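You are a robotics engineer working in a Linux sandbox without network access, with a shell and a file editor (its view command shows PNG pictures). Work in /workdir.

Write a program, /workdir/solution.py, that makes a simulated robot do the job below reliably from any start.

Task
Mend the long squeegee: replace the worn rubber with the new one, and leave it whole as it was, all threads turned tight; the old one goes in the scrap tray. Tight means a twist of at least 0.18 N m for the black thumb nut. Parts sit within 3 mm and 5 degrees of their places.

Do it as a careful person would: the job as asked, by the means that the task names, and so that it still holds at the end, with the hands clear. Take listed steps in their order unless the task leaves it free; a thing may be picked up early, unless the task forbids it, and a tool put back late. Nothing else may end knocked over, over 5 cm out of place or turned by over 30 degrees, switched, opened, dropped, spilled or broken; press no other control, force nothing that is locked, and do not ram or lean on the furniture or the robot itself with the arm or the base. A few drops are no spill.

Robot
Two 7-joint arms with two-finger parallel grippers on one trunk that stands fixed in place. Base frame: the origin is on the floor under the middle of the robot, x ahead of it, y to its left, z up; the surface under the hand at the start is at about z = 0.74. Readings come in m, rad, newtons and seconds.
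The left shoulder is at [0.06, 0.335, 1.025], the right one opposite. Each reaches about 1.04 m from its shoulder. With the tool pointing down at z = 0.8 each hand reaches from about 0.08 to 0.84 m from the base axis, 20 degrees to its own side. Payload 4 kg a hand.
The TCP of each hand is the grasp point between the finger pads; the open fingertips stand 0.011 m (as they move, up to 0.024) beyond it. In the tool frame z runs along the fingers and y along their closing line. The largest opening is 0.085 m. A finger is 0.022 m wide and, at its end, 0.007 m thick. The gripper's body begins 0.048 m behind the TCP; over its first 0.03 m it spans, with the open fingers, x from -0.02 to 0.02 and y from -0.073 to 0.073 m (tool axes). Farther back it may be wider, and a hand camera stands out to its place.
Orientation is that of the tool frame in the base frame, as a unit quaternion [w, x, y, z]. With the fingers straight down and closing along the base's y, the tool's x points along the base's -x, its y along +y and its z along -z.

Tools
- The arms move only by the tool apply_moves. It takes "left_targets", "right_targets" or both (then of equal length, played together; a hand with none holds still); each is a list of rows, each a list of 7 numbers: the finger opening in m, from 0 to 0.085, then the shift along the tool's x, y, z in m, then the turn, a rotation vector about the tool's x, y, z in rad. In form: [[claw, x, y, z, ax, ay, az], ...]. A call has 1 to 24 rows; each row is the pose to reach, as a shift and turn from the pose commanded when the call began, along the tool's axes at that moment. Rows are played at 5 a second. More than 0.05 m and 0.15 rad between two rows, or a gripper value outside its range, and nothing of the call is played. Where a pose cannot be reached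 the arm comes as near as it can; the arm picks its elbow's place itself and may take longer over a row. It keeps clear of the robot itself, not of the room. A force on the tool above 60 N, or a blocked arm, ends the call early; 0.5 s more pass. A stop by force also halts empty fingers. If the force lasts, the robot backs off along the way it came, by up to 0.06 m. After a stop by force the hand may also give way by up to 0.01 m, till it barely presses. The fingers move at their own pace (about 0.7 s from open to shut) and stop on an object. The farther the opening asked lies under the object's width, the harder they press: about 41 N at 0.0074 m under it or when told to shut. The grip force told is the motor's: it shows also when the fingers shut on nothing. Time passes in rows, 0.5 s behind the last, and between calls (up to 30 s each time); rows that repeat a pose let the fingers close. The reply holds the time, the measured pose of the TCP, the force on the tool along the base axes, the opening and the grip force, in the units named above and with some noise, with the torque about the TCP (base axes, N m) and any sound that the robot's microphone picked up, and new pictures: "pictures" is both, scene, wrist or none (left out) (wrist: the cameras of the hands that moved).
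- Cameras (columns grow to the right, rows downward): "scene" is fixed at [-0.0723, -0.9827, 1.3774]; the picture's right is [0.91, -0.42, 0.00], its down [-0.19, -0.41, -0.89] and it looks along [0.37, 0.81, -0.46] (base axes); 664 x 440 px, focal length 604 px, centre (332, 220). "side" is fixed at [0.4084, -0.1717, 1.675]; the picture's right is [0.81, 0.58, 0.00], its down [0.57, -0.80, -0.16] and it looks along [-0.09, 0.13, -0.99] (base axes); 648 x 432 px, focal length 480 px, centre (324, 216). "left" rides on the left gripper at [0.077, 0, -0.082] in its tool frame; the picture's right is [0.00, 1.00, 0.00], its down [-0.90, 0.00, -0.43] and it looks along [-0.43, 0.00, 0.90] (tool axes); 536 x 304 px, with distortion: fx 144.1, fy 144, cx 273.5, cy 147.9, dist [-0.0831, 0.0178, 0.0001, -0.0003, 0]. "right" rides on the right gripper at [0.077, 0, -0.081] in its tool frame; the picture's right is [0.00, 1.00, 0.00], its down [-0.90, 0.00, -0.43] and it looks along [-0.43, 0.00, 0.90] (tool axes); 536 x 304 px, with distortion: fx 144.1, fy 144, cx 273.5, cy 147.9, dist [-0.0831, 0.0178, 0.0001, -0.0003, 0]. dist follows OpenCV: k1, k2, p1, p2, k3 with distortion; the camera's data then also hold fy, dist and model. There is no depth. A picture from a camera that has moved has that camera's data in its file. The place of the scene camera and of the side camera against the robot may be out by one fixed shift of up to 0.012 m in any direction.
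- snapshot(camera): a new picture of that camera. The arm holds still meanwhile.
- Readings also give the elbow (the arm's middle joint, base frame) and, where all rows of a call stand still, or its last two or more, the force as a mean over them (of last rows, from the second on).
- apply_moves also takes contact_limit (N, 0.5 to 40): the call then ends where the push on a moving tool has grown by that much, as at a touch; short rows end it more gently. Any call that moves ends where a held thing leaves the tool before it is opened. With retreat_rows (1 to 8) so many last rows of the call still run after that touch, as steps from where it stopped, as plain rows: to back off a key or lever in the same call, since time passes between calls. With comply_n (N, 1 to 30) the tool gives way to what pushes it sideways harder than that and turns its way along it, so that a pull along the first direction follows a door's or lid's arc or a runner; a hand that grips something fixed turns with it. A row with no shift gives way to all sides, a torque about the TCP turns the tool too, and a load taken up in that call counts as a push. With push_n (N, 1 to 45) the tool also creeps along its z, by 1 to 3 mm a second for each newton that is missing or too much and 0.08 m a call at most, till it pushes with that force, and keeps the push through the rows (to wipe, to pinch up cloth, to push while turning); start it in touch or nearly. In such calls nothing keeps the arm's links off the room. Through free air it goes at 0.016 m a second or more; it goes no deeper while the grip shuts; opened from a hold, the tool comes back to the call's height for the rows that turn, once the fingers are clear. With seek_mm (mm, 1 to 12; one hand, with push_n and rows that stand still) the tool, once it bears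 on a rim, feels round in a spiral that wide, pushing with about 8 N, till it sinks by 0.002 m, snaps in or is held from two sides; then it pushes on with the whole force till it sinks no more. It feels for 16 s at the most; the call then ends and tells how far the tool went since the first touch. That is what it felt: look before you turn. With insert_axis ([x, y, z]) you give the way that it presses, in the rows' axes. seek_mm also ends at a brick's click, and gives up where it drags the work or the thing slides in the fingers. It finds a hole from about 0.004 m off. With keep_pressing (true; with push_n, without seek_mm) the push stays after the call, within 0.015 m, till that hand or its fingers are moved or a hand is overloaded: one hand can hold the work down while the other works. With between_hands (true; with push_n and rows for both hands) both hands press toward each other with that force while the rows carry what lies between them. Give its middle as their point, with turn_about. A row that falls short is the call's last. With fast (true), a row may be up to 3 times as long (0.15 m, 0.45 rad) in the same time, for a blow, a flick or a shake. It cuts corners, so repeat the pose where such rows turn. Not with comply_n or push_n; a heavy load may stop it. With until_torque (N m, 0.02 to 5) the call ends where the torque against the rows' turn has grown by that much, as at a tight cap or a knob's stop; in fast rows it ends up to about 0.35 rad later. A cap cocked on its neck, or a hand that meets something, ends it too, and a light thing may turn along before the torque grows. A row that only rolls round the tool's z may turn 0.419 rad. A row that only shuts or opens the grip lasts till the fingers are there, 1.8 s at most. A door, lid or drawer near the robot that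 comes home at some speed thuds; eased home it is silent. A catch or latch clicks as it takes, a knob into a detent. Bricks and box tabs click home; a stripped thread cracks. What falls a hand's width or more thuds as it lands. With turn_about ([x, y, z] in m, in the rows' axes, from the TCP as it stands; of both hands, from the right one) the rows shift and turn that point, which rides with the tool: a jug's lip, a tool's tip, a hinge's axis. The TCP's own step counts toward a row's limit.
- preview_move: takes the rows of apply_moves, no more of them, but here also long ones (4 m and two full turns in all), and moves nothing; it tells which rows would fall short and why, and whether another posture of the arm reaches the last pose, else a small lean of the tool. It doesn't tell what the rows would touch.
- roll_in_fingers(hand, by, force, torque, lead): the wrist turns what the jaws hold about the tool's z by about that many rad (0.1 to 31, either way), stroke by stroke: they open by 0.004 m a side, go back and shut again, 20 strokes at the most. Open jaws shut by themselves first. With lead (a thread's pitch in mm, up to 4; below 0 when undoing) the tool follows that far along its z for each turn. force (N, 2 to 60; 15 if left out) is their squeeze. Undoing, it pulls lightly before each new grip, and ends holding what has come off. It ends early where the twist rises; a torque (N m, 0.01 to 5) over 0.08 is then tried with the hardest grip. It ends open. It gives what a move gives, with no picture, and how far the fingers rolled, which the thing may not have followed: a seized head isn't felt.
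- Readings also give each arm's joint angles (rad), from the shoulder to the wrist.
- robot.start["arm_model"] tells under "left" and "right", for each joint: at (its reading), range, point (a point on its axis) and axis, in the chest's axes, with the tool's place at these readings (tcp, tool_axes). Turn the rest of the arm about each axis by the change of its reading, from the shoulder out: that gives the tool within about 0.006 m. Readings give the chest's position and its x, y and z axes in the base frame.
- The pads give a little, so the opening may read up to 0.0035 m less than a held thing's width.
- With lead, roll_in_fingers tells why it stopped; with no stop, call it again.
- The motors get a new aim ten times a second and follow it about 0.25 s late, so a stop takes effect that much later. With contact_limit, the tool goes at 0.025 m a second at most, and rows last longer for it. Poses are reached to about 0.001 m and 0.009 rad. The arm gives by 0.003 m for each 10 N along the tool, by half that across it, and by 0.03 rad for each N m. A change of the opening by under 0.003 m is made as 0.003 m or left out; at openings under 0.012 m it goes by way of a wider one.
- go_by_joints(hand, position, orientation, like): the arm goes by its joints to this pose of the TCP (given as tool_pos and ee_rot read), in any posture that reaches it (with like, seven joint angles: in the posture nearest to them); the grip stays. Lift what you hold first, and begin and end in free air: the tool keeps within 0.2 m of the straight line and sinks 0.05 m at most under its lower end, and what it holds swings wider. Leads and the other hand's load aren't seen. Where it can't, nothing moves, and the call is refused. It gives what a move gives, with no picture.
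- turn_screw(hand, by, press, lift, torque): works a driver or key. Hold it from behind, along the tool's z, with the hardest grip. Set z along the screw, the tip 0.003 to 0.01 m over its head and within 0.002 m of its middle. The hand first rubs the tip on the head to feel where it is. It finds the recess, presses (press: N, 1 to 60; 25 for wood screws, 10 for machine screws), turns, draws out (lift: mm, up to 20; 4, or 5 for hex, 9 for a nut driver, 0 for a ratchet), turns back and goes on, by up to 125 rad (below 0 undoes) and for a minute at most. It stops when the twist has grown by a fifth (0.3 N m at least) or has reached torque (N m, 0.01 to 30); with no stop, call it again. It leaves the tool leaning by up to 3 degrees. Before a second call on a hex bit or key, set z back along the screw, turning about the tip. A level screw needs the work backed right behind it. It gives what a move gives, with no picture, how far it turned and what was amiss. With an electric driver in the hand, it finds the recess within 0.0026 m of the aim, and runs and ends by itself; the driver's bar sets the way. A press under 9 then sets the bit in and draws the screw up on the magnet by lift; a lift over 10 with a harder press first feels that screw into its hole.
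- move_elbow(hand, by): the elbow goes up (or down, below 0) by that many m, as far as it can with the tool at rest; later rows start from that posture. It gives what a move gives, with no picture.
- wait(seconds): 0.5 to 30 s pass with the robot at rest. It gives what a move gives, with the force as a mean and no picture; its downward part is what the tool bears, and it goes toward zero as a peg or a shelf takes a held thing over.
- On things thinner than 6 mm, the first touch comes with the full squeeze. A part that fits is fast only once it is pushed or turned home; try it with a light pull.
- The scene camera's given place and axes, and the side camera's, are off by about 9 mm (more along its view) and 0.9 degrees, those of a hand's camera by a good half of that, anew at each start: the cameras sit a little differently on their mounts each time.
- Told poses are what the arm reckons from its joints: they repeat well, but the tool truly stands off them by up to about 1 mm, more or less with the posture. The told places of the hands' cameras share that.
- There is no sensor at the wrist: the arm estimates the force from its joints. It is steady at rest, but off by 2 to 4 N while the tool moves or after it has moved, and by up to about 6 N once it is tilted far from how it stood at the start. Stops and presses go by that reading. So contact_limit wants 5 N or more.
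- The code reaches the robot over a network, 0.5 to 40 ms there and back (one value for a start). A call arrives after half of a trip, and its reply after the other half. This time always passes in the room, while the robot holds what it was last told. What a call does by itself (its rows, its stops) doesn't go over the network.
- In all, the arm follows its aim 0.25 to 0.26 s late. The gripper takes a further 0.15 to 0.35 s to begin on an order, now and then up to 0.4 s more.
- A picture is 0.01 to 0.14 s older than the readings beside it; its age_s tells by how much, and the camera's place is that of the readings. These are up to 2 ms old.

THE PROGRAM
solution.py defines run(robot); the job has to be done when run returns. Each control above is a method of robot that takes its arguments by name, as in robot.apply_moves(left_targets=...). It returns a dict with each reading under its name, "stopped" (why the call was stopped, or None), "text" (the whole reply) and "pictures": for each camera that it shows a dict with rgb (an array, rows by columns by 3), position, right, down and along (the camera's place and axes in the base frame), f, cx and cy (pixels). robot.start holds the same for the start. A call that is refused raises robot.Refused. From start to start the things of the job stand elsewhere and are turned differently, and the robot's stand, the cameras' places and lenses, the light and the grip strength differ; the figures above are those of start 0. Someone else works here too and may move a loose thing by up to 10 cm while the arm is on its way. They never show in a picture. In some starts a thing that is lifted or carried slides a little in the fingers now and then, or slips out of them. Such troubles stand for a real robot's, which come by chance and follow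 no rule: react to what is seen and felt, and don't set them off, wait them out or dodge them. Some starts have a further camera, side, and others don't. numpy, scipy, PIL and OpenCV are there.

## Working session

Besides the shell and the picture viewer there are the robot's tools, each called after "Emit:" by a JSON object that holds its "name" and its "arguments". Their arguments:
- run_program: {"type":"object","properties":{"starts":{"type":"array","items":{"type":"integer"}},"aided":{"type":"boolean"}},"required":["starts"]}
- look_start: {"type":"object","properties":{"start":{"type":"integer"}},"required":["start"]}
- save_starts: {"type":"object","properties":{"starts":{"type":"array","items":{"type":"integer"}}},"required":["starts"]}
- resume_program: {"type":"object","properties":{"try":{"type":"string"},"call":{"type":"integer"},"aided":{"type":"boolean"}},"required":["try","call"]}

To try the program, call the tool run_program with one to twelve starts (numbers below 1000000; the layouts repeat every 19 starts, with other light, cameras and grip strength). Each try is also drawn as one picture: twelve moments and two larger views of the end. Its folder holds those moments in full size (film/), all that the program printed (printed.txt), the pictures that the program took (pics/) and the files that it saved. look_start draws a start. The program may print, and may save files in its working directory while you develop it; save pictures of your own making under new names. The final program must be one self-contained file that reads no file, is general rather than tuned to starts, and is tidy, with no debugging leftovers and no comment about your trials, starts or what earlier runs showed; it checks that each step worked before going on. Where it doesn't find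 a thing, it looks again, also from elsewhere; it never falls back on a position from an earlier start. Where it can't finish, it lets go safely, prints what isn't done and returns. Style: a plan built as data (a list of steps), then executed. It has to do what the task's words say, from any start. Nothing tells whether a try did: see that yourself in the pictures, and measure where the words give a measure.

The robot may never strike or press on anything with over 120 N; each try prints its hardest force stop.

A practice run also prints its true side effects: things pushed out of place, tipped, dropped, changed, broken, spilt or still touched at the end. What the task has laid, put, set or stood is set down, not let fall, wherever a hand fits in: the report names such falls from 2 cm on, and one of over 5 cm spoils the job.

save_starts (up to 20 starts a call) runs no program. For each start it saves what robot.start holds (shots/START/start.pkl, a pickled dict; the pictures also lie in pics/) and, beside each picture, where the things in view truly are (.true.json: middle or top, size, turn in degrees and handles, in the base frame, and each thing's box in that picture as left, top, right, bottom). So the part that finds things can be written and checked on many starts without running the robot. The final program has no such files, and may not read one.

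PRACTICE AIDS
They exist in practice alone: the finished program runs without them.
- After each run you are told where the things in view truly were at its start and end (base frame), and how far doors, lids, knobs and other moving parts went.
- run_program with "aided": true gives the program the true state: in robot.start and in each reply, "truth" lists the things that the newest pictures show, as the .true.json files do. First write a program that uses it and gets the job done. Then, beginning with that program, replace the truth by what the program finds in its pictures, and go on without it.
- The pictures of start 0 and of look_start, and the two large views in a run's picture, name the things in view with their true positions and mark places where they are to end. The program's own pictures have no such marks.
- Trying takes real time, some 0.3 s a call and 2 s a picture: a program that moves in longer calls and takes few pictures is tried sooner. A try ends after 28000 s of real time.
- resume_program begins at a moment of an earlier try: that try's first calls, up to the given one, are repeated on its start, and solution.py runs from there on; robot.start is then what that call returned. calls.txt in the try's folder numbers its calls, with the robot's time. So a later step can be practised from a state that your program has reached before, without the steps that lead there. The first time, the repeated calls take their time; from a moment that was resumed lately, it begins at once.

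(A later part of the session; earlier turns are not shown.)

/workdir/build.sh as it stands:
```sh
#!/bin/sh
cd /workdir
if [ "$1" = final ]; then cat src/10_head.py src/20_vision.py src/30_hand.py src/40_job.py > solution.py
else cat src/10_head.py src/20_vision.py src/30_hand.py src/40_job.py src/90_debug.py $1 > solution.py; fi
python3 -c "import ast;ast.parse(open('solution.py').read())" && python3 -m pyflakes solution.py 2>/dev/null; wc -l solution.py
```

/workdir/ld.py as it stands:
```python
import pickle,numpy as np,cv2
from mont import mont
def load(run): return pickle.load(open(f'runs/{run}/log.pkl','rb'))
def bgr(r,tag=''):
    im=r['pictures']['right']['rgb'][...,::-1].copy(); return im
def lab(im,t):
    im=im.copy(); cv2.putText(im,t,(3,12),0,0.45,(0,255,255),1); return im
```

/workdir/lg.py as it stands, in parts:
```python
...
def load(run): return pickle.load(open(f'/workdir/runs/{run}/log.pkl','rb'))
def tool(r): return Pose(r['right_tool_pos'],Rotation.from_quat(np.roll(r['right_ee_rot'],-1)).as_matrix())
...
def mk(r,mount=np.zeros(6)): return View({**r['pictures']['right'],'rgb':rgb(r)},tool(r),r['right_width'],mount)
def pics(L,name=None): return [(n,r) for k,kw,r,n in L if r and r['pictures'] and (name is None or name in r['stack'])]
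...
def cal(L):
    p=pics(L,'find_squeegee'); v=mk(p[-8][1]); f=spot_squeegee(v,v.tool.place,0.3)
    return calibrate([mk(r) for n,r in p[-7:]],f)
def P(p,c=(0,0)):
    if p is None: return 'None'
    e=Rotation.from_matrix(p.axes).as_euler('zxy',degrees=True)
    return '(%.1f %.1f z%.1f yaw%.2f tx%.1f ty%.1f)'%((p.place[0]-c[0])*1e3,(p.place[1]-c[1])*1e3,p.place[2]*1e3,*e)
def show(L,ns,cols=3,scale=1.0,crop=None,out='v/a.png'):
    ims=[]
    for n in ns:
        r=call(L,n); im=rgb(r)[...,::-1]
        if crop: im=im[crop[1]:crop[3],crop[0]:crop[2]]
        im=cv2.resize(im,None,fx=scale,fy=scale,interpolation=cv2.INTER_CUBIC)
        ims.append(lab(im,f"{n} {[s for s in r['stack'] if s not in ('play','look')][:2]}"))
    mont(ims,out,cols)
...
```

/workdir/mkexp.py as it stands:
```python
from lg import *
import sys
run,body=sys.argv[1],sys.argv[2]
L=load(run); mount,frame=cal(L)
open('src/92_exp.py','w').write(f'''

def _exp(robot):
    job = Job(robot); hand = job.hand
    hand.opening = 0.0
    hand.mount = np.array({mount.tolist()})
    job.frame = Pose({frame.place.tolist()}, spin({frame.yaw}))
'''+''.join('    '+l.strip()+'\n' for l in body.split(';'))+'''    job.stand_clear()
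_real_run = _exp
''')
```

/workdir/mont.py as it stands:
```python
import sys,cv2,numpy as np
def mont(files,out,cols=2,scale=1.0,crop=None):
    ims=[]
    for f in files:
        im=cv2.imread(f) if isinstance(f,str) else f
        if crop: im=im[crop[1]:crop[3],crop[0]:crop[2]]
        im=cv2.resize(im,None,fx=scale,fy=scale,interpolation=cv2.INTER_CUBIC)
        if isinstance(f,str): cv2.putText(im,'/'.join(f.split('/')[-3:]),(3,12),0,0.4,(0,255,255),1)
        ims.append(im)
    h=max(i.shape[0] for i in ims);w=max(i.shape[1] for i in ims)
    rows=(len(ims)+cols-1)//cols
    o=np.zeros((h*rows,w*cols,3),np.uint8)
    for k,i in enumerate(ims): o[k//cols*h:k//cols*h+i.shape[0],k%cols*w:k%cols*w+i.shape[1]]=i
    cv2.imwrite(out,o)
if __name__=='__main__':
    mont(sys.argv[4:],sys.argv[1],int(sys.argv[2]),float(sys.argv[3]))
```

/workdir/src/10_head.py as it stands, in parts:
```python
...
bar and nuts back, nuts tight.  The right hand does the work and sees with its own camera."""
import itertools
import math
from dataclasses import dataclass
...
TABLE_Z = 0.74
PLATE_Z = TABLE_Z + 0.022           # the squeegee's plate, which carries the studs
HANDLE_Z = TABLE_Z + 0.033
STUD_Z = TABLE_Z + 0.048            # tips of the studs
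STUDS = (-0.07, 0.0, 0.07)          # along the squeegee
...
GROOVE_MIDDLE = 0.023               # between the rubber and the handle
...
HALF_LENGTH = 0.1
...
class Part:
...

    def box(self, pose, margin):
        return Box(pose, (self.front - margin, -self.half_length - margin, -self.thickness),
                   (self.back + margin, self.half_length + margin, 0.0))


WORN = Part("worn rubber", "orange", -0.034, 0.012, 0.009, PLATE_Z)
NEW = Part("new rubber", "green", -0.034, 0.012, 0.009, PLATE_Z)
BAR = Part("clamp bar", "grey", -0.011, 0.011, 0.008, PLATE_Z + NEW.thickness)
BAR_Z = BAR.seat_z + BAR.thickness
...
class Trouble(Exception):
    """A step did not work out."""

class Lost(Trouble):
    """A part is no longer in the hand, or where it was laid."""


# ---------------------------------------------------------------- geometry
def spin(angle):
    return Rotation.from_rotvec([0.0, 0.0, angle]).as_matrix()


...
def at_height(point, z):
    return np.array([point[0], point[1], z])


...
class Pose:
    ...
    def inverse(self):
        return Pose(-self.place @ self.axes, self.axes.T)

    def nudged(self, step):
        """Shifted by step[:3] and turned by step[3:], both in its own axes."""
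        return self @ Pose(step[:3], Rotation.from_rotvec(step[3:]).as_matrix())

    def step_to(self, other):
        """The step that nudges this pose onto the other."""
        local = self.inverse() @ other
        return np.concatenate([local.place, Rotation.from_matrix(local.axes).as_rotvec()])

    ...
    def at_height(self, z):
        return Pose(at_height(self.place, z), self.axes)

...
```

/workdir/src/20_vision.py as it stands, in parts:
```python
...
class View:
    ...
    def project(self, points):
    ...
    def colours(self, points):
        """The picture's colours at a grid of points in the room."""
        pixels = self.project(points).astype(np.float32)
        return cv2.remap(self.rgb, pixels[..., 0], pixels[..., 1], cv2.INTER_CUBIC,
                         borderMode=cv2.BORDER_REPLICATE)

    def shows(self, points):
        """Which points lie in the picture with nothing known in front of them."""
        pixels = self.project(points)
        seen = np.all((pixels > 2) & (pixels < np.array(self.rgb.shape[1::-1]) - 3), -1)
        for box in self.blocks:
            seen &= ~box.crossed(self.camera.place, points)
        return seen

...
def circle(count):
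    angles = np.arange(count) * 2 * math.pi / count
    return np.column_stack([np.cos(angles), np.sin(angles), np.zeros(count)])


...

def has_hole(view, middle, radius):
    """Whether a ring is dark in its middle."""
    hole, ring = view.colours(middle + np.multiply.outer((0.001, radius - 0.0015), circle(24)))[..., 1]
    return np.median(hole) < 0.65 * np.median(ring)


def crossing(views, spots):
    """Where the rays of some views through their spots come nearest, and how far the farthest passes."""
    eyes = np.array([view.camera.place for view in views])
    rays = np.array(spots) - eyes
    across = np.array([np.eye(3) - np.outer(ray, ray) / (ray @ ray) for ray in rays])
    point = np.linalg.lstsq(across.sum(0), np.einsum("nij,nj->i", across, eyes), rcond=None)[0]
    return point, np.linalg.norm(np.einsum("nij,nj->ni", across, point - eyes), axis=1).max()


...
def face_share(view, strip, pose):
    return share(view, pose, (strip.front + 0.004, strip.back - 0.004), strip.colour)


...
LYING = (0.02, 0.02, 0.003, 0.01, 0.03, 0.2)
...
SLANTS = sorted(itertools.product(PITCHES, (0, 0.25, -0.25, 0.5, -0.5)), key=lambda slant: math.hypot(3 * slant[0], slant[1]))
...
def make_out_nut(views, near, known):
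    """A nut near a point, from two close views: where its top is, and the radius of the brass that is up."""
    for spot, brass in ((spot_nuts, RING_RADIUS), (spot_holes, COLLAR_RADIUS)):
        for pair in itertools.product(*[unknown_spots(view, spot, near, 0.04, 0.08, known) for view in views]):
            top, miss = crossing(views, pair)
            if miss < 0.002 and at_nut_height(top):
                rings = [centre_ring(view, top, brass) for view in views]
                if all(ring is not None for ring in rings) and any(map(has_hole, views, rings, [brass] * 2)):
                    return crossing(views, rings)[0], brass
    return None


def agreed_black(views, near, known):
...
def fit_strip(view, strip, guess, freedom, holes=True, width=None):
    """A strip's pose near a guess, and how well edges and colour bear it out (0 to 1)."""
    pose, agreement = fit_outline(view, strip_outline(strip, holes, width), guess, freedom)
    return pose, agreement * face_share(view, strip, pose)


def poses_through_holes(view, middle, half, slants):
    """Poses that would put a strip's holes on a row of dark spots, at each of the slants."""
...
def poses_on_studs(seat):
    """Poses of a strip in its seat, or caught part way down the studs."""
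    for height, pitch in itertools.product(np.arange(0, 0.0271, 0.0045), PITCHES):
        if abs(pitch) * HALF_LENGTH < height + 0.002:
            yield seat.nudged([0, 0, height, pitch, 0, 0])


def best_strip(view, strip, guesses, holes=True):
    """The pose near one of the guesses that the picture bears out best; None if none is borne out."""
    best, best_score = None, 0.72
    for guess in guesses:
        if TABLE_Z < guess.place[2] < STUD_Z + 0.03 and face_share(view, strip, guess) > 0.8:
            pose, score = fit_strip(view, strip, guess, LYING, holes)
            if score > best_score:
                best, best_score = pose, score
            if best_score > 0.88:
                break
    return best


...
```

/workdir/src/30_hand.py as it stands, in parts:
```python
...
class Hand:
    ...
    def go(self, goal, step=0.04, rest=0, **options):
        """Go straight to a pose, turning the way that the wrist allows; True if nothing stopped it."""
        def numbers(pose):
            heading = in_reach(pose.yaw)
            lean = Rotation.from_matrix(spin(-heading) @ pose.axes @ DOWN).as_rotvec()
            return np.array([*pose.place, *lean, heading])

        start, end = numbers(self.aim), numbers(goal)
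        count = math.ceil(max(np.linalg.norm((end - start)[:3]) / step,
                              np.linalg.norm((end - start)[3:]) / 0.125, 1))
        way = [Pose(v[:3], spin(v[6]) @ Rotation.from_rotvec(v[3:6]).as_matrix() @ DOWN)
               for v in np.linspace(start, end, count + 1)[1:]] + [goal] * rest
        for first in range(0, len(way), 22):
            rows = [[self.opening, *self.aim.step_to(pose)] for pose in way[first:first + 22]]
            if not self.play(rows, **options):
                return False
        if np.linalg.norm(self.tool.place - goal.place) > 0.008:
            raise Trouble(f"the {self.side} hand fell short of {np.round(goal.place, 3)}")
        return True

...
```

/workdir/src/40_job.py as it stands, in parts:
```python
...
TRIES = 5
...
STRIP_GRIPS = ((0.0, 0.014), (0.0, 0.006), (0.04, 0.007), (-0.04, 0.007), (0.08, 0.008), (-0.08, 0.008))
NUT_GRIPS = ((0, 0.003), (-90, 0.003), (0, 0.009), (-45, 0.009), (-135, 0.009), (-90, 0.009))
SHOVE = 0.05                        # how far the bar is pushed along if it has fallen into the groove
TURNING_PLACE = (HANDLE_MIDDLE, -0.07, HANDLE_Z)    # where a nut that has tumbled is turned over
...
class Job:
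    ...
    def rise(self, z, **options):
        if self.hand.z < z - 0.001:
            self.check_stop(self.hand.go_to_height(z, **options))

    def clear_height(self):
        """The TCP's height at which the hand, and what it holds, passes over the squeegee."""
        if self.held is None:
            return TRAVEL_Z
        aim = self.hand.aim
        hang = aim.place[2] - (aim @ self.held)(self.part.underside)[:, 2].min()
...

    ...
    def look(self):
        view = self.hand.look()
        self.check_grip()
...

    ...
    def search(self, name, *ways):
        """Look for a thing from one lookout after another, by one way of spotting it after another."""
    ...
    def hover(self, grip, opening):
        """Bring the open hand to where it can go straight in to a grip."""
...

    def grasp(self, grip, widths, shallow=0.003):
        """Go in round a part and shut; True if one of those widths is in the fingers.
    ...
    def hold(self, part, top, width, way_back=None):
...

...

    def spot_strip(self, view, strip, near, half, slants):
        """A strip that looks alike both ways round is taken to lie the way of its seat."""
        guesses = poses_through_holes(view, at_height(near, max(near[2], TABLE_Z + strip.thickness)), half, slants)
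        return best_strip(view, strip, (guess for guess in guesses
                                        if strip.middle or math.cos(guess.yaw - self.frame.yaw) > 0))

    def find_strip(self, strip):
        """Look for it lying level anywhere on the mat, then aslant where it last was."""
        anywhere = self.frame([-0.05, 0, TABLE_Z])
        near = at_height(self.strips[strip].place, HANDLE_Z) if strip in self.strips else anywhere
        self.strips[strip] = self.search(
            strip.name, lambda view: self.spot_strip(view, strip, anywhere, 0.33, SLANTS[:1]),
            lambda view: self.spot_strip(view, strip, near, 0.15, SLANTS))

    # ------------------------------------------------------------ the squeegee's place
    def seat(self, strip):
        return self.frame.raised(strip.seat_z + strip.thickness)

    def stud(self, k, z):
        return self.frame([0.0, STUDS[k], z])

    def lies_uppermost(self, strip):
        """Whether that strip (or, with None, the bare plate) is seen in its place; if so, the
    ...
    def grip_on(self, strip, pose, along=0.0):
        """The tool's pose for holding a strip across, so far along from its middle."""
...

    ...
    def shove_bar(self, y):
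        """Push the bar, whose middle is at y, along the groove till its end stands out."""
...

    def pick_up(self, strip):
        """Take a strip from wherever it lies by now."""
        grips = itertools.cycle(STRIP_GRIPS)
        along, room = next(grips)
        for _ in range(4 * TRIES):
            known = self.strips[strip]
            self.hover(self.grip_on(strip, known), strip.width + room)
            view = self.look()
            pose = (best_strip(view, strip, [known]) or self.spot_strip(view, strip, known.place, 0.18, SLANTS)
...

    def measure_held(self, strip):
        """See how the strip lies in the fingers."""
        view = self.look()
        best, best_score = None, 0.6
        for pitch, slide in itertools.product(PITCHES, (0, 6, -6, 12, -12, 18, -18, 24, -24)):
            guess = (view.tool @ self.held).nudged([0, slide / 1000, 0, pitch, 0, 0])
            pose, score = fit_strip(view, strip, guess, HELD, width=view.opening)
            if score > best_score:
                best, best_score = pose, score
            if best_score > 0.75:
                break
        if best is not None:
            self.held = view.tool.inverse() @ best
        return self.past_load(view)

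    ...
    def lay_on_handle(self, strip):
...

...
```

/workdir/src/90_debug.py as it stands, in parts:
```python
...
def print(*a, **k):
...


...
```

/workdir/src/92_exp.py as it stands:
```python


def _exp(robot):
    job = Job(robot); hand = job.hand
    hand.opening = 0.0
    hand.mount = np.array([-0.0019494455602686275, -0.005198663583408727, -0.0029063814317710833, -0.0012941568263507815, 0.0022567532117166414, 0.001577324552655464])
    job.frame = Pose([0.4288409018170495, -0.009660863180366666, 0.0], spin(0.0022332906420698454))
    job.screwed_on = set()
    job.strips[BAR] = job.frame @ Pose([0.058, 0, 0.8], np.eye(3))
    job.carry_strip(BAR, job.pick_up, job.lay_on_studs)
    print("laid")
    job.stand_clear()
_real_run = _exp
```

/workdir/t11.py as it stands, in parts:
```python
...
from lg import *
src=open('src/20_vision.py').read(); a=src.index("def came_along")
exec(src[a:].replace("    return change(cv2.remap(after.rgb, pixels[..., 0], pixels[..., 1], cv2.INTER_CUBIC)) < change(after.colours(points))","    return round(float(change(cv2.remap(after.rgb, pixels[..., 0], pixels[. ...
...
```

```bash
cd /workdir && nproc && cat > t43.py <<'E'
from lg import *
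import sys
from multiprocessing import Pool
NAMES={BAR:'clamp bar',NEW:'new',WORN:'worn'}
def one(run):
    L=load(run)
    try: mount,frame=cal(L)
    except Exception as e: return []
    j=Job.__new__(Job); j.frame=frame
    out=[]
    ps=[(n,r) for n,r in pics(L) if r.get('truth') and ('pick_up' in r['stack'] or 'search' in r['stack']) and n>60]
    for n,r in ps[:40]:
        v=mk(r,mount)
        for strip in (BAR,NEW):
            tr=[x for x in r['truth'] if ('clamp bar' in x['name'] if strip is BAR else 'new' in x['name'])]
            if not tr: continue
            c=np.array(tr[0]['centre'])
            for z in (0.8,0.762):
                seen=[]
                for g in poses_through_holes(v,at_height(c,z),0.16,SLANTS):
                    if not(strip.middle or math.cos(g.yaw-frame.yaw)>0): continue
                    if TABLE_Z<g.place[2]<STUD_Z+0.03 and face_share(v,strip,g)>0.8:
                        p,s=fit_strip(v,strip,g,LYING)
                        if s>0.6 and all(np.linalg.norm(p.place-q)>0.003 for q in seen):
                            seen.append(p.place)
                            err=np.linalg.norm(p([strip.middle,0,-strip.thickness/2])-c)
                            ray=v.camera.place-p.place; d=np.linalg.norm(ray)
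                            ang=math.degrees(math.acos(ray@p.axes[:,2]/d))
                            hs=p([[0,y,0] for y in STUDS])
                            pts=hs[:,None,None]+ (np.multiply.outer((0.001,0.0065),circle(12))@p.axes.T)[None]
                            col=np.array([v.colours(q).max(-1) for q in pts]); ratio=np.median(col[:,0],1)/np.median(col[:,1],1)
                            vis=v.shows(hs)
                            wpx=np.linalg.norm(v.project(p([strip.front,0,0]))-v.project(p([strip.back,0,0])))
                            out.append((run,n,strip.name,z,s,err,ang,d,wpx,ratio,vis,math.degrees(p.tilt),tr[0]['tilt']))
                            if s>0.88: break
    return out
if __name__=='__main__':
    runs=[r.split('/')[-1] for r in sorted(glob.glob('runs/022_*'))]
    with Pool(4) as P_: res=sum(P_.map(one,runs),[])
    pickle.dump(res,open('t43.pkl','wb'))
    print(len(res))
E
timeout 560 python3 t43.py
```

```text
2
659
```

```bash
cd /workdir && cat > t44.py <<'E'
import pickle,numpy as np
R=pickle.load(open('t43.pkl','rb'))
R=[r for r in R if r[4]>0.72]
good=[r for r in R if r[5]<0.012]; bad=[r for r in R if r[5]>=0.012]
print(len(good),len(bad))
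def hole(r):
    v=np.sort(r[9][r[10]]) if r[10].any() else np.array([1.])
    return v
for name in ('clamp bar','new rubber'):
    g=[r for r in good if r[2]==name]
    print(name,len(g),'ang',np.percentile([r[6] for r in g],[50,90,97,100]).round(),'wpx',np.percentile([r[8] for r in g],[0,3,10,50]).round(1),'hole best',np.percentile([hole(r)[0] for r in g],[50,90,97,100]).round(2),'hole median',np.percentile([np.median(hole(r)) for r in g],[50,90,97,100]).round(2))
for r in sorted(bad,key=lambda r:-r[4])[:45]: print(r[0],r[1],r[2],r[3],'s%.2f err%.0f ang%.0f d%.0f wpx%.1f'%(r[4],r[5]*1e3,r[6],r[7]*1e3,r[8]),r[9].round(2),r[10].astype(int),'tilt %.0f'%r[11],r[12])
E
python3 t44.py
```

```text
207 41
clamp bar 135 ang [36. 43. 54. 68.] wpx [ 7.9  8.   8.1 10.6] hole best [0.3  0.5  0.53 0.6 ] hole median [0.35 0.63 0.68 0.7 ]
new rubber 72 ang [32. 38. 51. 53.] wpx [17.6 18.5 21.1 22.1] hole best [0.25 0.34 0.44 0.54] hole median [0.36 0.41 0.49 0.6 ]
022_start39 455 clamp bar 0.8 s0.88 err209 ang79 d479 wpx4.7 [0.84 1.   0.79] [1 1 1] tilt 31 0
022_start39 455 clamp bar 0.8 s0.84 err239 ang78 d515 wpx3.9 [0.9  0.98 0.76] [1 1 1] tilt 31 0
022_start21 332 clamp bar 0.762 s0.83 err71 ang78 d295 wpx12.6 [0.88 0.99 0.89] [1 1 1] tilt 29 0
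022_start21 332 clamp bar 0.8 s0.80 err70 ang76 d297 wpx9.9 [1.03 0.97 1.02] [1 1 1] tilt 30 0
022_start39 389 clamp bar 0.8 s0.80 err13 ang33 d311 wpx9.8 [0.28 0.95 0.69] [1 1 1] tilt 8 0
022_start21 332 clamp bar 0.762 s0.79 err82 ang79 d269 wpx15.3 [0.69 0.97 1.  ] [1 1 1] tilt 30 0
022_start21 332 clamp bar 0.762 s0.78 err116 ang81 d212 wpx20.1 [0.95 0.83 0.62] [1 1 1] tilt 31 0
022_start39 389 clamp bar 0.8 s0.78 err30 ang42 d269 wpx11.1 [0.54 0.96 0.97] [1 1 1] tilt 4 0
022_start39 399 clamp bar 0.762 s0.77 err14 ang50 d286 wpx10.0 [0.55 0.64 0.62] [1 1 1] tilt 11 0
022_start21 332 clamp bar 0.762 s0.77 err117 ang83 d214 wpx23.4 [0.73 1.07 0.9 ] [1 1 1] tilt 32 0
022_start39 399 clamp bar 0.8 s0.77 err15 ang50 d285 wpx10.1 [0.57 0.66 0.62] [1 1 1] tilt 11 0
022_start39 399 clamp bar 0.8 s0.76 err13 ang34 d312 wpx9.6 [0.49 0.96 0.66] [1 1 1] tilt 8 0
022_start39 455 clamp bar 0.8 s0.76 err15 ang68 d348 wpx3.7 [0.91 0.82 0.88] [1 1 1] tilt 37 0
022_start39 455 clamp bar 0.8 s0.76 err17 ang68 d351 wpx3.5 [0.9  0.84 0.88] [1 1 1] tilt 36 0
022_start21 332 clamp bar 0.762 s0.76 err93 ang81 d249 wpx18.2 [0.71 1.04 1.02] [1 1 1] tilt 31 0
022_start39 423 clamp bar 0.8 s0.76 err13 ang50 d286 wpx10.0 [0.46 0.83 0.38] [1 1 1] tilt 11 0
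022_start39 389 clamp bar 0.8 s0.75 err12 ang43 d287 wpx10.8 [0.33 0.77 0.5 ] [1 1 1] tilt 4 0
022_start21 332 clamp bar 0.762 s0.75 err124 ang81 d204 wpx20.8 [0.74 0.81 0.7 ] [1 1 1] tilt 32 0
022_start21 332 clamp bar 0.8 s0.75 err123 ang81 d205 wpx20.5 [0.72 0.89 0.83] [1 1 1] tilt 32 0
022_start21 332 clamp bar 0.8 s0.74 err94 ang79 d244 wpx16.0 [0.71 0.89 1.07] [1 1 1] tilt 31 0
022_start39 455 clamp bar 0.8 s0.74 err205 ang68 d472 wpx5.1 [0.85 0.83 0.74] [1 1 1] tilt 18 0
022_start21 332 clamp bar 0.762 s0.74 err75 ang80 d308 wpx15.3 [1.02 1.07 0.98] [1 1 1] tilt 30 0
022_start21 332 clamp bar 0.762 s0.74 err109 ang79 d223 wpx16.8 [0.72 0.93 0.8 ] [1 1 1] tilt 31 0
022_start39 423 clamp bar 0.762 s0.74 err26 ang54 d273 wpx10.7 [0.38 0.96 0.49] [1 1 1] tilt 14 0
022_start21 332 clamp bar 0.762 s0.74 err74 ang77 d290 wpx12.3 [0.72 0.91 0.97] [1 1 1] tilt 29 0
022_start21 332 clamp bar 0.8 s0.73 err108 ang79 d223 wpx16.7 [0.73 0.95 0.81] [1 1 1] tilt 31 0
022_start39 371 clamp bar 0.762 s0.73 err28 ang54 d272 wpx10.9 [0.41 0.97 0.32] [1 1 1] tilt 14 0
022_start29 379 clamp bar 0.762 s0.73 err13 ang68 d170 wpx9.0 [0.09 1.02 0.  ] [1 1 1] tilt 31 142
022_start21 332 clamp bar 0.762 s0.73 err80 ang79 d289 wpx16.3 [0.85 1.01 0.81] [1 1 1] tilt 30 0
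022_start21 332 clamp bar 0.762 s0.73 err70 ang76 d305 wpx9.8 [1.01 0.95 0.88] [1 1 1] tilt 29 0
022_start21 332 clamp bar 0.8 s0.73 err80 ang77 d264 wpx11.8 [1.05 0.95 0.72] [1 1 1] tilt 29 0
022_start21 332 clamp bar 0.8 s0.73 err92 ang79 d244 wpx14.5 [1.08 1.01 0.78] [1 1 1] tilt 30 0
022_start39 329 clamp bar 0.8 s0.73 err30 ang42 d269 wpx11.0 [0.65 0.9  0.99] [1 1 1] tilt 4 0
022_start21 332 clamp bar 0.762 s0.73 err91 ang81 d258 wpx20.6 [0.84 0.98 0.69] [1 1 1] tilt 31 0
022_start21 332 clamp bar 0.762 s0.72 err117 ang83 d218 wpx27.0 [0.83 1.01 0.59] [1 1 1] tilt 32 0
022_start21 332 clamp bar 0.762 s0.72 err98 ang80 d238 wpx18.2 [1.   0.92 0.87] [1 1 1] tilt 31 0
022_start39 423 clamp bar 0.8 s0.72 err23 ang48 d276 wpx11.2 [0.33 0.92 0.51] [1 1 1] tilt 9 0
022_start21 332 clamp bar 0.8 s0.72 err98 ang78 d237 wpx14.1 [0.69 0.94 0.81] [1 1 1] tilt 31 0
022_start21 332 clamp bar 0.762 s0.72 err82 ang77 d260 wpx12.9 [0.98 0.93 0.67] [1 1 1] tilt 29 0
022_start39 339 clamp bar 0.8 s0.72 err29 ang41 d270 wpx11.1 [0.56 0.9  0.98] [1 1 1] tilt 3 0
022_start21 655 clamp bar 0.8 s0.72 err43 ang55 d266 wpx7.3 [0.7  0.52 0.35] [1 1 1] tilt 28 0
```

```bash
cd /workdir && python3 - <<'E'
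import re
p='src/20_vision.py'; s=open(p).read()
old=s[s.index('def has_hole('):s.index('def crossing(')]
new='''def hole_shade(view, pose, radius):
    """How light it is in the middle of a ring, as a share of how light the ring is."""
    hole, ring = view.colours(pose(np.multiply.outer((0.001, radius), circle(24))))[..., 1]
    return np.median(hole) / max(np.median(ring), 1.0)


'''
s=s.replace(old,new)
s=s.replace('''                if all(ring is not None for ring in rings) and any(map(has_hole, views, rings, [brass] * 2)):
                    return crossing(views, rings)[0], brass
''','''                if all(ring is not None for ring in rings) and any(
                        hole_shade(view, Pose(ring, np.eye(3)), brass - 0.0015) < 0.65
                        for view, ring in zip(views, rings)):
                    return crossing(views, rings)[0], brass
''')
s=s.replace('''def best_strip(view, strip, guesses, holes=True):''','''def shows_holes(view, pose):
    """Whether most of the holes in sight of a strip at that pose look dark."""
    holes = [pose.nudged([0, y, 0, 0, 0, 0]) for y in STUDS]
    shades = [hole_shade(view, hole, 0.0065) for hole in holes if view.shows(hole.place)]
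    return bool(shades) and np.median(shades) < 0.77


def best_strip(view, strip, guesses, holes=True):''')
s=s.replace('''            if score > best_score:
                best, best_score = pose, score
            if best_score > 0.88:''','''            if score > best_score and (not holes or shows_holes(view, pose)):
                best, best_score = pose, score
            if best_score > 0.88:''')
open(p,'w').write(s)
E
cat > t45.py <<'E'
from lg import *
import sys
from multiprocessing import Pool
def one(run):
    L=load(run)
    try: mount,frame=cal(L)
    except Exception as e: return []
    j=Job.__new__(Job); j.frame=frame
    out=[]
    for n,r in pics(L):
        st=r['stack']
        if 'pick_up' in st and 'search' not in st and 'measure_held' not in st or 'find_strip' in st:
            strip=BAR if 'put_back_bar' in st or 'take_off_bar' in st else WORN if 'check_scrap' in st or 'scrap_worn_rubber' in st else NEW
            v=mk(r,mount)
            near=frame([-0.05,0,TABLE_Z+strip.thickness]) if 'find_strip' in st else at_height(v.tool.place,HANDLE_Z+0.008 if strip is BAR else TABLE_Z+0.009)
            best=None
            for g in poses_through_holes(v,near,0.33 if 'find_strip' in st else 0.12,SLANTS[:1]):
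                if not(strip.middle or math.cos(g.yaw-frame.yaw)>0): continue
                if TABLE_Z<g.place[2]<STUD_Z+0.03 and face_share(v,strip,g)>0.8:
                    p,s=fit_strip(v,strip,g,LYING)
                    if s>0.72 and (best is None or s>best[1]): best=(p,s)
            if best:
                p=best[0]; holes=[p.nudged([0,y,0,0,0,0]) for y in STUDS]
                sh=[round(float(hole_shade(v,h,0.0065)),2) for h in holes if v.shows(h.place)]
                out.append((strip.name,'far' if 'find_strip' in st else 'close',float(np.median(sh)) if sh else 9,sh,run,n))
    return out
if __name__=='__main__':
    runs=[r.split('/')[-1] for r in sorted(glob.glob('runs/027_*')+glob.glob('runs/015_*')+glob.glob('runs/016_*'))]
    with Pool(2) as P_: res=sum(P_.map(one,runs),[])
    for key in sorted({r[:2] for r in res}):
        g=sorted([r for r in res if r[:2]==key],key=lambda r:-r[2]); print(key,len(g),[r[2:] for r in g[:3]])
E
timeout 560 python3 t45.py
```

```text
('clamp bar', 'close') 27 [(0.7, [0.67, 0.83, 0.7], '015_start28', 273), (0.38, [0.4, 0.32, 0.38], '027_start46', 300), (0.35, [0.4, 0.32, 0.35], '027_start49', 305)]
('clamp bar', 'far') 2 [(0.56, [0.72, 0.41, 0.56], '015_start25', 378), (0.49, [0.49, 0.45, 0.52], '015_start21', 315)]
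('new rubber', 'close') 27 [(0.3, [0.3, 0.08, 0.37], '016_start43', 282), (0.29, [0.29, 0.27, 0.39], '027_start55', 273), (0.28, [0.43, 0.28, 0.08], '027_start49', 277)]
('new rubber', 'far') 31 [(0.61, [0.61, 0.61, 0.65], '015_start22', 29), (0.61, [0.57, 0.61, 0.67], '027_start49', 31), (0.58, [0.61, 0.58, 0.56], '027_start55', 29)]
('worn rubber', 'close') 16 [(0.19, [0.23, 0.19, -0.01], '015_start22', 324), (0.08, [0.27, 0.08, 0.01], '015_start22', 315), (0.04, [0.04, 0.22, 0.0], '016_start40', 577)]
('worn rubber', 'far') 27 [(0.69, [0.71, 0.69, 0.53], '015_start22', 333), (0.6, [0.33, 0.6, 0.62], '027_start54', 556), (0.59, [0.71, 0.59, 0.53], '015_start22', 311)]
```

```bash
cd /workdir && python3 - <<'E'
p='src/20_vision.py'; s=open(p).read()
s=s.replace("if score > best_score and (not holes or shows_holes(view, pose)):","if score > best_score and (not holes or pose.tilt < 0.1 or shows_holes(view, pose)):")
open(p,'w').write(s)

p='src/10_head.py'; s=open(p).read()
s=s.replace('''class Lost(Trouble):
    """A part is no longer in the hand, or where it was laid."""
''','''class Lost(Trouble):
    """A part is no longer in the hand, or where it was laid."""


class OutOfReach(Trouble):
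    """The arm cannot take a pose."""
''')
open(p,'w').write(s)

p='src/30_hand.py'; s=open(p).read()
s=s.replace('raise Trouble(f"the {self.side} hand fell short','raise OutOfReach(f"the {self.side} hand fell short')
open(p,'w').write(s)

p='src/40_job.py'; s=open(p).read()
old=s[s.index('    def spot_strip('):s.index('    # ------------------------------------------------------------ the squeegee\'s place')]
new='''    def spot_strip(self, view, strip, near, half, slants):
        """Look for its holes at the height of a point, and at that of the plate.
        A strip that looks alike both ways round is taken to lie the way of its seat."""
        guesses = (guess for z in (max(near[2], TABLE_Z + strip.thickness), PLATE_Z)
                   for guess in poses_through_holes(view, at_height(near, z), half, slants)
                   if strip.middle or math.cos(guess.yaw - self.frame.yaw) > 0)
        return best_strip(view, strip, guesses)

    def find_strip(self, strip):
        """Look for it lying level anywhere on the mat, then aslant where it last was."""
        anywhere = self.frame([-0.05, 0, TABLE_Z])
        near = at_height(self.strips[strip].place, BAR_Z) if strip in self.strips else anywhere
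        self.strips[strip] = self.search(
            strip.name, lambda view: self.spot_strip(view, strip, anywhere, 0.33, SLANTS[:1]),
            lambda view: self.spot_strip(view, strip, near, 0.15, SLANTS))

'''
s=s.replace(old,new)
old=s[s.index('    def pick_up('):s.index('    def measure_held(')]
new='''    def hover_over(self, strip, opening):
        """Bring the open hand over a strip, leaning with it as far as the arm can; gives the share of the lean."""
        for lean in LEANS:
            with contextlib.suppress(OutOfReach):
                self.hover(self.grip_on(strip, strip.levelled(self.strips[strip], lean)), opening)
                return lean
        raise Trouble(f"the {strip.name} lies out of reach")

    def pick_up(self, strip):
        """Take a strip from wherever it lies by now."""
        grips = itertools.cycle(STRIP_GRIPS)
        along, room = next(grips)
        for _ in range(4 * TRIES):
            known = self.strips[strip]
            lean = self.hover_over(strip, strip.width + room)
            view = self.look()
            pose = (best_strip(view, strip, [known]) or self.spot_strip(view, strip, known.place, 0.18, SLANTS)
                    or best_strip(view, strip, poses_on_studs(self.seat(strip)), holes=False))
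            if pose is None:
                self.find_strip(strip)
                pose = self.strips[strip]
                lean = self.hover_over(strip, strip.width + room)
            self.strips[strip], shift = pose, known.step_to(pose)
            if np.linalg.norm(shift[:3]) > 0.008 or np.linalg.norm(shift[3:]) > 0.2:
                continue
            pose = strip.levelled(pose, lean)
            x, y, z = self.frame.inverse()(pose.place)
            sunk = strip is BAR and abs(x - GROOVE_MIDDLE) < 0.012 and abs(y) < HALF_LENGTH and z < HANDLE_Z + 0.005
            if sunk and y > 0.01 - SHOVE:
                self.shove_bar(y)
            elif self.grasp(self.grip_on(strip, pose, -0.085 if sunk else along), [strip.width], 0.005):
                self.hold(strip, pose, self.hand.width, self.hand.aim)
                self.rise(self.clear_height(), step=0.005)
                if not sunk:
                    return
                self.lay_on_handle(strip)
            else:
                along, room = next(grips)
        raise Trouble(f"the {strip.name} could not be picked up")

'''
s=s.replace(old,new)
s=s.replace('''SHOVE = 0.05 ''','''LEANS = (1.0, 0.75, 0.5, 0.0)        # how much of a strip's slant the hand takes on, till the arm can
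SHOVE = 0.05 ''')
open(p,'w').write(s)

p='src/10_head.py'; s=open(p).read()
s=s.replace("import itertools\n","import contextlib\nimport itertools\n")
s=s.replace('''    def box(self, pose, margin):''','''    def levelled(self, pose, kept):
        """The pose with only a share of its sideways slant kept."""
        centre = Pose([self.middle, 0, -self.thickness / 2], np.eye(3))
        return (pose @ centre).nudged([0, 0, 0, 0, (1 - kept) * math.asin(pose.axes[2, 0]), 0]) @ centre.inverse()

    def box(self, pose, margin):''')
open(p,'w').write(s)
E
python3 - <<'E'
from lg import *
p=Pose([0.5,0,0.775],spin(0.3)@Rotation.from_euler('y',33,degrees=True).as_matrix())
for k in (1,0.5,0): print(P(BAR.levelled(p,k)), math.degrees(BAR.levelled(p,k).tilt))
E
python3 mkexp.py 027_start49 'job.screwed_on = set(); job.strips[BAR] = job.frame @ Pose([0.0, 0, 0.801], np.eye(3)); job.carry_strip(BAR, job.pick_up, job.lay_on_studs); print("laid")' && ./build.sh src/92_exp.py
```

```text
(500.0 0.0 z775.0 yaw14.54 tx-9.3 ty31.8) 33.00000000000001
(499.0 -0.3 z775.5 yaw16.52 tx-4.8 ty15.8) 16.500000000000025
(497.9 -0.6 z775.6 yaw17.19 tx0.0 ty-0.0) 8.537736462515939e-07
1624 solution.py
```

Emit:
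{"name": "resume_program", "arguments": {"try": "027_start49", "call": 312}}

```text
start 49: the program ran to its end; ended at 691 s after 94 calls; force stops 0; side effects: none; picture: runs/028_start49/film.png
truly, at the start (base frame, m): new rubber middle [0.399, 0.131, 0.744], turned -129.0 degrees; clamp bar middle [0.53, -0.06, 0.775], turned -90.0 degrees; black thumb nut middle [0.53, 0.01, 0.786], turned -90.0 degrees; black thumb nut middle [0.53, -0.06, 0.786], turned -90.0 degrees; black thumb nut middle [0.53, -0.13, 0.786], turned -90.0 degrees; worn rubber middle [0.519, -0.06, 0.766], turned -90.0 degrees; scrap top [0.385, -0.151, 0.744], turned -81.0 degrees; green bundle middle [0.515, -0.4, 0.748], turned 0.0 degrees; scrap tray middle [0.385, -0.151, 0.752], turned -81.0 degrees; orange bundle middle [0.515, -0.475, 0.748], turned 0.0 degrees; red frame clip middle [0.424, 0.315, 0.748], turned -90.0 degrees; long squeegee middle [0.563, -0.06, 0.768], turned -90.0 degrees; red frame clip middle [0.356, 0.315, 0.748], turned -90.0 degrees; squeegee leaflet middle [0.747, 0.016, 0.873], turned -95.0 degrees; yellow mesh panel middle [0.565, 0.313, 0.75], turned 0.0 degrees; white sample box left front ear middle [0.428, -0.557, 0.741], turned to -0.0 degrees (shut 90.0, open 0.0)
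truly, at the end (base frame, m): new rubber middle [0.518, -0.061, 0.766], turned -90.0 degrees; clamp bar middle [0.531, -0.06, 0.775], turned -90.0 degrees; black thumb nut middle [0.451, 0.031, 0.747], turned 54.0 degrees; black thumb nut middle [0.452, -0.018, 0.747], turned 57.0 degrees; black thumb nut middle [0.514, -0.225, 0.747], turned 53.0 degrees; worn rubber middle [0.385, -0.151, 0.748], turned -82.0 degrees; scrap top [0.385, -0.151, 0.744], turned -81.0 degrees; corner pin middle [0.385, 0.513, 0.76], turned -90.0 degrees; corner pin middle [0.385, 0.469, 0.76], turned -90.0 degrees; red frame clip middle [0.356, 0.375, 0.748], turned -90.0 degrees; red frame clip middle [0.424, 0.375, 0.748], turned -90.0 degrees; red frame clip middle [0.356, 0.315, 0.748], turned -90.0 degrees; red frame clip middle [0.424, 0.315, 0.748], turned -90.0 degrees; short frame bar middle [0.355, 0.75, 0.75], turned -90.0 degrees; short frame bar middle [0.407, 0.75, 0.75], turned -90.0 degrees; scrap tray middle [0.385, -0.151, 0.752], turned -81.0 degrees
truly, parts that move: white sample box left front ear turns from 90 (shut) to 0 (open) degrees: -0 at the start, -0 to -0 on the way, -0 at the end; white sample box left side turns from 90 (shut) to 0 (open) degrees: 0 at the start, 0 to 0 on the way, 0 at the end
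................................................................................................................................................................................................................................................................................................................................................................................................................................................................................................................................................................................................................................................................................................................................................................................................................................................................................................................................................................................................................................................................................................................................................................................................................................................................................................................................................................................................................................................................................................................................................................................................................................................................................................................................................................................................................................................................................................................................................................................................................................................................................................................................................................................................................................................................................................................................................................................................................................................................................................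..........................................................................................
['laid']
```

```bash
cd /workdir && python3 - <<'E'
from lg import *
for run,n0 in (('022_start23',89),('022_start33',414),('022_start40',214)):
    L=load(run); mount,frame=cal(L)
    print(run,P(frame))
    for k,kw,r,n in L:
        if k=='print' and n0-3<=n<=n0+25: print('  #',n,kw[:120])
    ps=[(n,r) for n,r in pics(L) if n>n0][:4]
    seen={}
    for n,r in ps:
        print('  ',n,[(np.round(frame.inverse()(x['centre'])*1e3).tolist(),x['tilt']) for x in r['truth'] if 'thumb nut' in x['name']])
E
python3 mkexp.py 015_start25 'job.screwed_on = {1, 2}; job.lay_nut_aside(job.take_stray_nut); print("parked")' && ./build.sh src/92_exp.py
```

```text
022_start23 (430.8 -10.3 z0.0 yaw-0.18 tx0.0 ty0.0)
  # 88    DROP nut [ -10. -133.  824.] 0.0
  # 89 Trying again: the nut slipped out of the fingers.
  # 97    stray [ -49.6 -119.7  754.3] 0.009
   94 []
   97 []
022_start33 (429.7 90.7 z0.0 yaw-0.11 tx0.0 ty0.0)
  # 413    DROP nut [-27.   9. 822.] 0.0
  # 414 Trying again: the nut slipped out of the fingers.
   419 [([0.0, 69.0, 786.0], 0), ([-47.0, 16.0, 752.0], 90), ([-14.0, -166.0, 747.0], 0)]
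   422 [([0.0, 69.0, 786.0], 0), ([-47.0, 16.0, 752.0], 90), ([-14.0, -166.0, 747.0], 0)]
   425 [([0.0, 69.0, 786.0], 0), ([-47.0, 16.0, 752.0], 90), ([-14.0, -166.0, 747.0], 0)]
   427 [([0.0, 69.0, 786.0], 0), ([-47.0, 16.0, 752.0], 90), ([-14.0, -166.0, 747.0], 0)]
022_start40 (430.2 -109.8 z0.0 yaw0.09 tx0.0 ty0.0)
  # 213    DROP nut [-54.  91. 824.] 0.0
  # 214 Trying again: the nut slipped out of the fingers.
   219 []
   222 []
   225 []
   227 []
1623 solution.py
```

Emit:
{"name": "resume_program", "arguments": {"try": "015_start25", "call": 92}}

```text
start 25: the program ran to its end; ended at 311 s after 101 calls; force stops 0; side effects: none; picture: runs/029_start25/film.png
truly, at the start (base frame, m): new rubber middle [0.367, 0.177, 0.744], turned 80.0 degrees; clamp bar middle [0.48, -0.06, 0.775], turned -90.0 degrees; black thumb nut middle [0.48, 0.01, 0.786], turned -90.0 degrees; black thumb nut middle [0.48, -0.06, 0.786], turned -90.0 degrees; black thumb nut middle [0.48, -0.13, 0.786], turned -90.0 degrees; worn rubber middle [0.469, -0.06, 0.766], turned -90.0 degrees; scrap top [0.346, -0.17, 0.744], turned -74.0 degrees; long squeegee middle [0.513, -0.06, 0.768], turned -90.0 degrees; scrap tray middle [0.346, -0.17, 0.752], turned -74.0 degrees; yellow mesh panel middle [0.515, 0.313, 0.75], turned 0.0 degrees; green bundle middle [0.465, -0.4, 0.748], turned 0.0 degrees; squeegee leaflet middle [0.737, -0.073, 0.873], turned -108.0 degrees; red frame clip middle [0.374, 0.315, 0.748], turned -90.0 degrees; orange bundle middle [0.465, -0.475, 0.748], turned 0.0 degrees; red frame clip middle [0.374, 0.375, 0.748], turned -90.0 degrees; red frame clip middle [0.306, 0.315, 0.748], turned -90.0 degrees
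truly, at the end (base frame, m): new rubber middle [0.367, 0.177, 0.744], turned 80.0 degrees; clamp bar middle [0.48, -0.06, 0.775], turned -90.0 degrees; black thumb nut middle [0.48, 0.01, 0.786], turned -90.0 degrees; black thumb nut middle [0.48, -0.06, 0.786], turned -90.0 degrees; black thumb nut middle [0.483, -0.228, 0.747], turned -23.0 degrees; worn rubber middle [0.469, -0.06, 0.766], turned -90.0 degrees; scrap top [0.346, -0.17, 0.744], turned -74.0 degrees; corner pin middle [0.335, 0.513, 0.76], turned -90.0 degrees; corner pin middle [0.335, 0.469, 0.76], turned -90.0 degrees; red frame clip middle [0.374, 0.375, 0.748], turned -90.0 degrees; red frame clip middle [0.306, 0.375, 0.748], turned -90.0 degrees; red frame clip middle [0.374, 0.315, 0.748], turned -90.0 degrees; red frame clip middle [0.306, 0.315, 0.748], turned -90.0 degrees; long frame bar middle [0.507, 0.69, 0.75], turned 0.0 degrees; short frame bar middle [0.357, 0.75, 0.75], turned -90.0 degrees; short frame bar middle [0.305, 0.75, 0.75], turned -90.0 degrees
.......................................................................................................................................................................................................................................................................................................................................................................................................................................................................................................................................................................................................................................................................................................................................................................................................................................................................................................................................................................................................................................................................................................................................................................................................................................................................................................................................................................................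.................................................................................................................................................................................................................................................................................................................................................................................................................................................................................................................................................................................................................................................................................................................................................................................................................................................................................................................................................................................................................................................................................................................................................................................................
['parked']
```

```bash
cd /workdir && grep -a -v '^\.\.\.' runs/029_start25/printed.txt | cut -c1-200 && python3 - <<'E'
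from lg import *
L=load('029_start25')
ns=[n for n,r in pics(L)]
print(ns)
show(L,ns[-9:],3,1.0)
E
```

```text
[7 186s]    stray [  -1.7 -172.7  754.4] 0.009
[73 278s]    stray [ 57.7 -72.4 787.8] 0.0055
[99 308s] parked
['parked']
[5, 7, 71, 73, 93]
```

View /workdir/v/a.png

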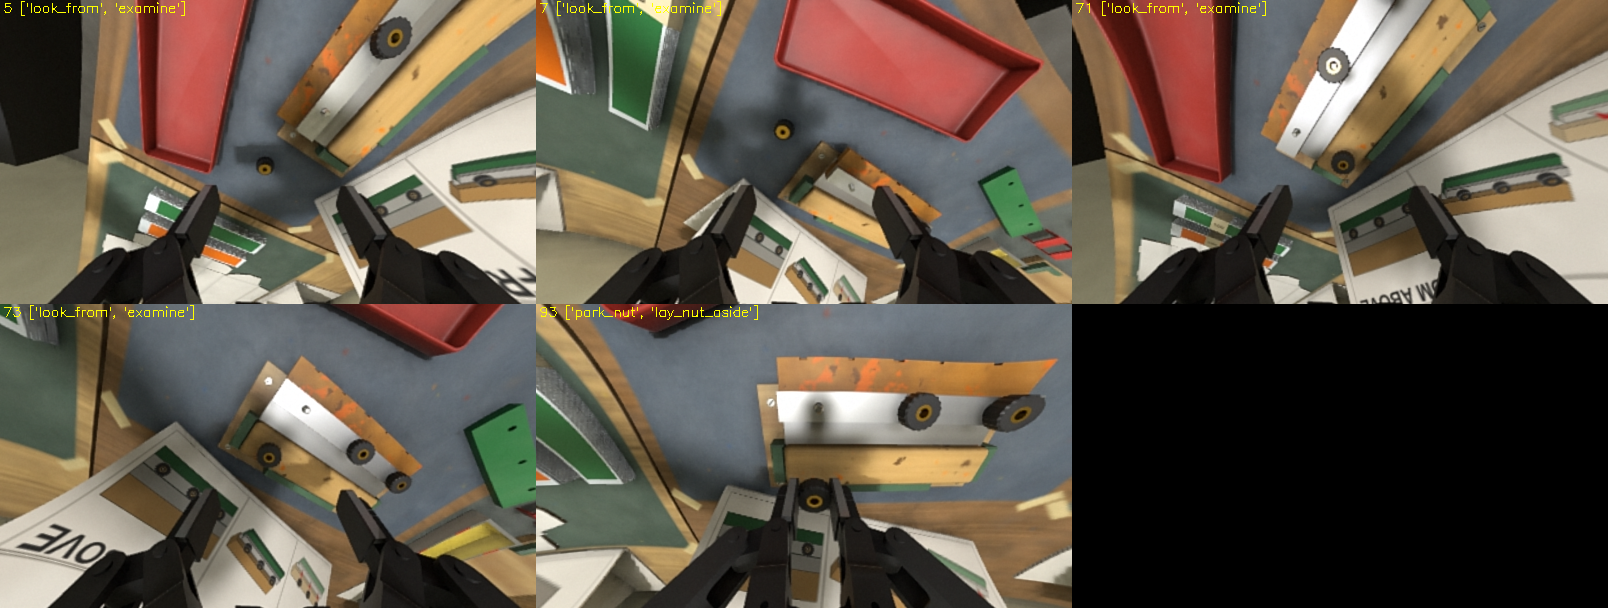

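```bash
cd /workdir && python3 mkexp.py 022_start33 'job.screwed_on = {2}; job.loose_nuts = [job.frame([-0.014, -0.166, 0.755])]; job.lay_nut_aside(job.take_stray_nut); print("parked")' && ./build.sh src/92_exp.py
```

```text
1624 solution.py
```

Emit:
{"name": "resume_program", "arguments": {"try": "022_start33", "call": 414, "aided": true}}

```text
start 33: the program ran to its end; ended at 1094 s after 228 calls; force stops 0; side effects: none; picture: runs/030_start33/film.png
truly, at the start (base frame, m): new rubber middle [0.327, 0.255, 0.744], turned -97.0 degrees; clamp bar middle [0.43, 0.09, 0.775], turned -90.0 degrees; black thumb nut middle [0.43, 0.16, 0.786], turned -90.0 degrees; black thumb nut middle [0.43, 0.09, 0.786], turned -90.0 degrees; black thumb nut middle [0.43, 0.02, 0.786], turned -90.0 degrees; worn rubber middle [0.419, 0.09, 0.766], turned -90.0 degrees; scrap top [0.289, -0.034, 0.744], turned -102.0 degrees; yellow mesh panel middle [0.465, 0.463, 0.75], turned 0.0 degrees; red frame clip middle [0.324, 0.465, 0.748], turned -90.0 degrees; red frame clip middle [0.324, 0.525, 0.748], turned -90.0 degrees; long squeegee middle [0.463, 0.09, 0.768], turned -90.0 degrees; red frame clip middle [0.256, 0.465, 0.748], turned -90.0 degrees; scrap tray middle [0.289, -0.034, 0.752], turned -102.0 degrees; green bundle middle [0.415, -0.25, 0.748], turned 0.0 degrees; red frame clip middle [0.256, 0.525, 0.748], turned -90.0 degrees; corner pin middle [0.285, 0.619, 0.76], turned -90.0 degrees
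truly, at the end (base frame, m): new rubber middle [0.418, 0.089, 0.766], turned -90.0 degrees; clamp bar middle [0.429, 0.089, 0.775], turned -90.0 degrees; black thumb nut middle [0.43, 0.16, 0.786], turned -143.0 degrees; black thumb nut middle [0.433, -0.129, 0.747], turned -113.0 degrees; black thumb nut middle [0.415, -0.075, 0.747], turned -125.0 degrees; worn rubber middle [0.285, -0.043, 0.748], turned -103.0 degrees; scrap top [0.285, -0.045, 0.744], turned -103.0 degrees; red frame clip middle [0.324, 0.525, 0.748], turned -90.0 degrees; red frame clip middle [0.324, 0.465, 0.748], turned -90.0 degrees; corner pin middle [0.285, 0.619, 0.76], turned -90.0 degrees; red frame clip middle [0.256, 0.525, 0.748], turned -90.0 degrees; red frame clip middle [0.256, 0.465, 0.748], turned -90.0 degrees; yellow mesh panel middle [0.465, 0.463, 0.75], turned 0.0 degrees; corner pin middle [0.285, 0.663, 0.76], turned -90.0 degrees; green bundle middle [0.415, -0.25, 0.748], turned 0.0 degrees; orange bundle middle [0.415, -0.325, 0.748], turned 0.0 degrees
............................................................................................................................................................................................................................................................................................................................................................................................................................................................................................................................................................................................................................................................................................................................................................................................................................................................................................................................................................................................................................................................................................................................................................................................................................................................................................................................................................................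............................................................................................................................................................................................................................................................................................................................................................................................................................................................................................................................................................................................................................................................................................................................................................................................................................................................................................................................................................................................................................................................................................................................................................................................................
['parked']
```

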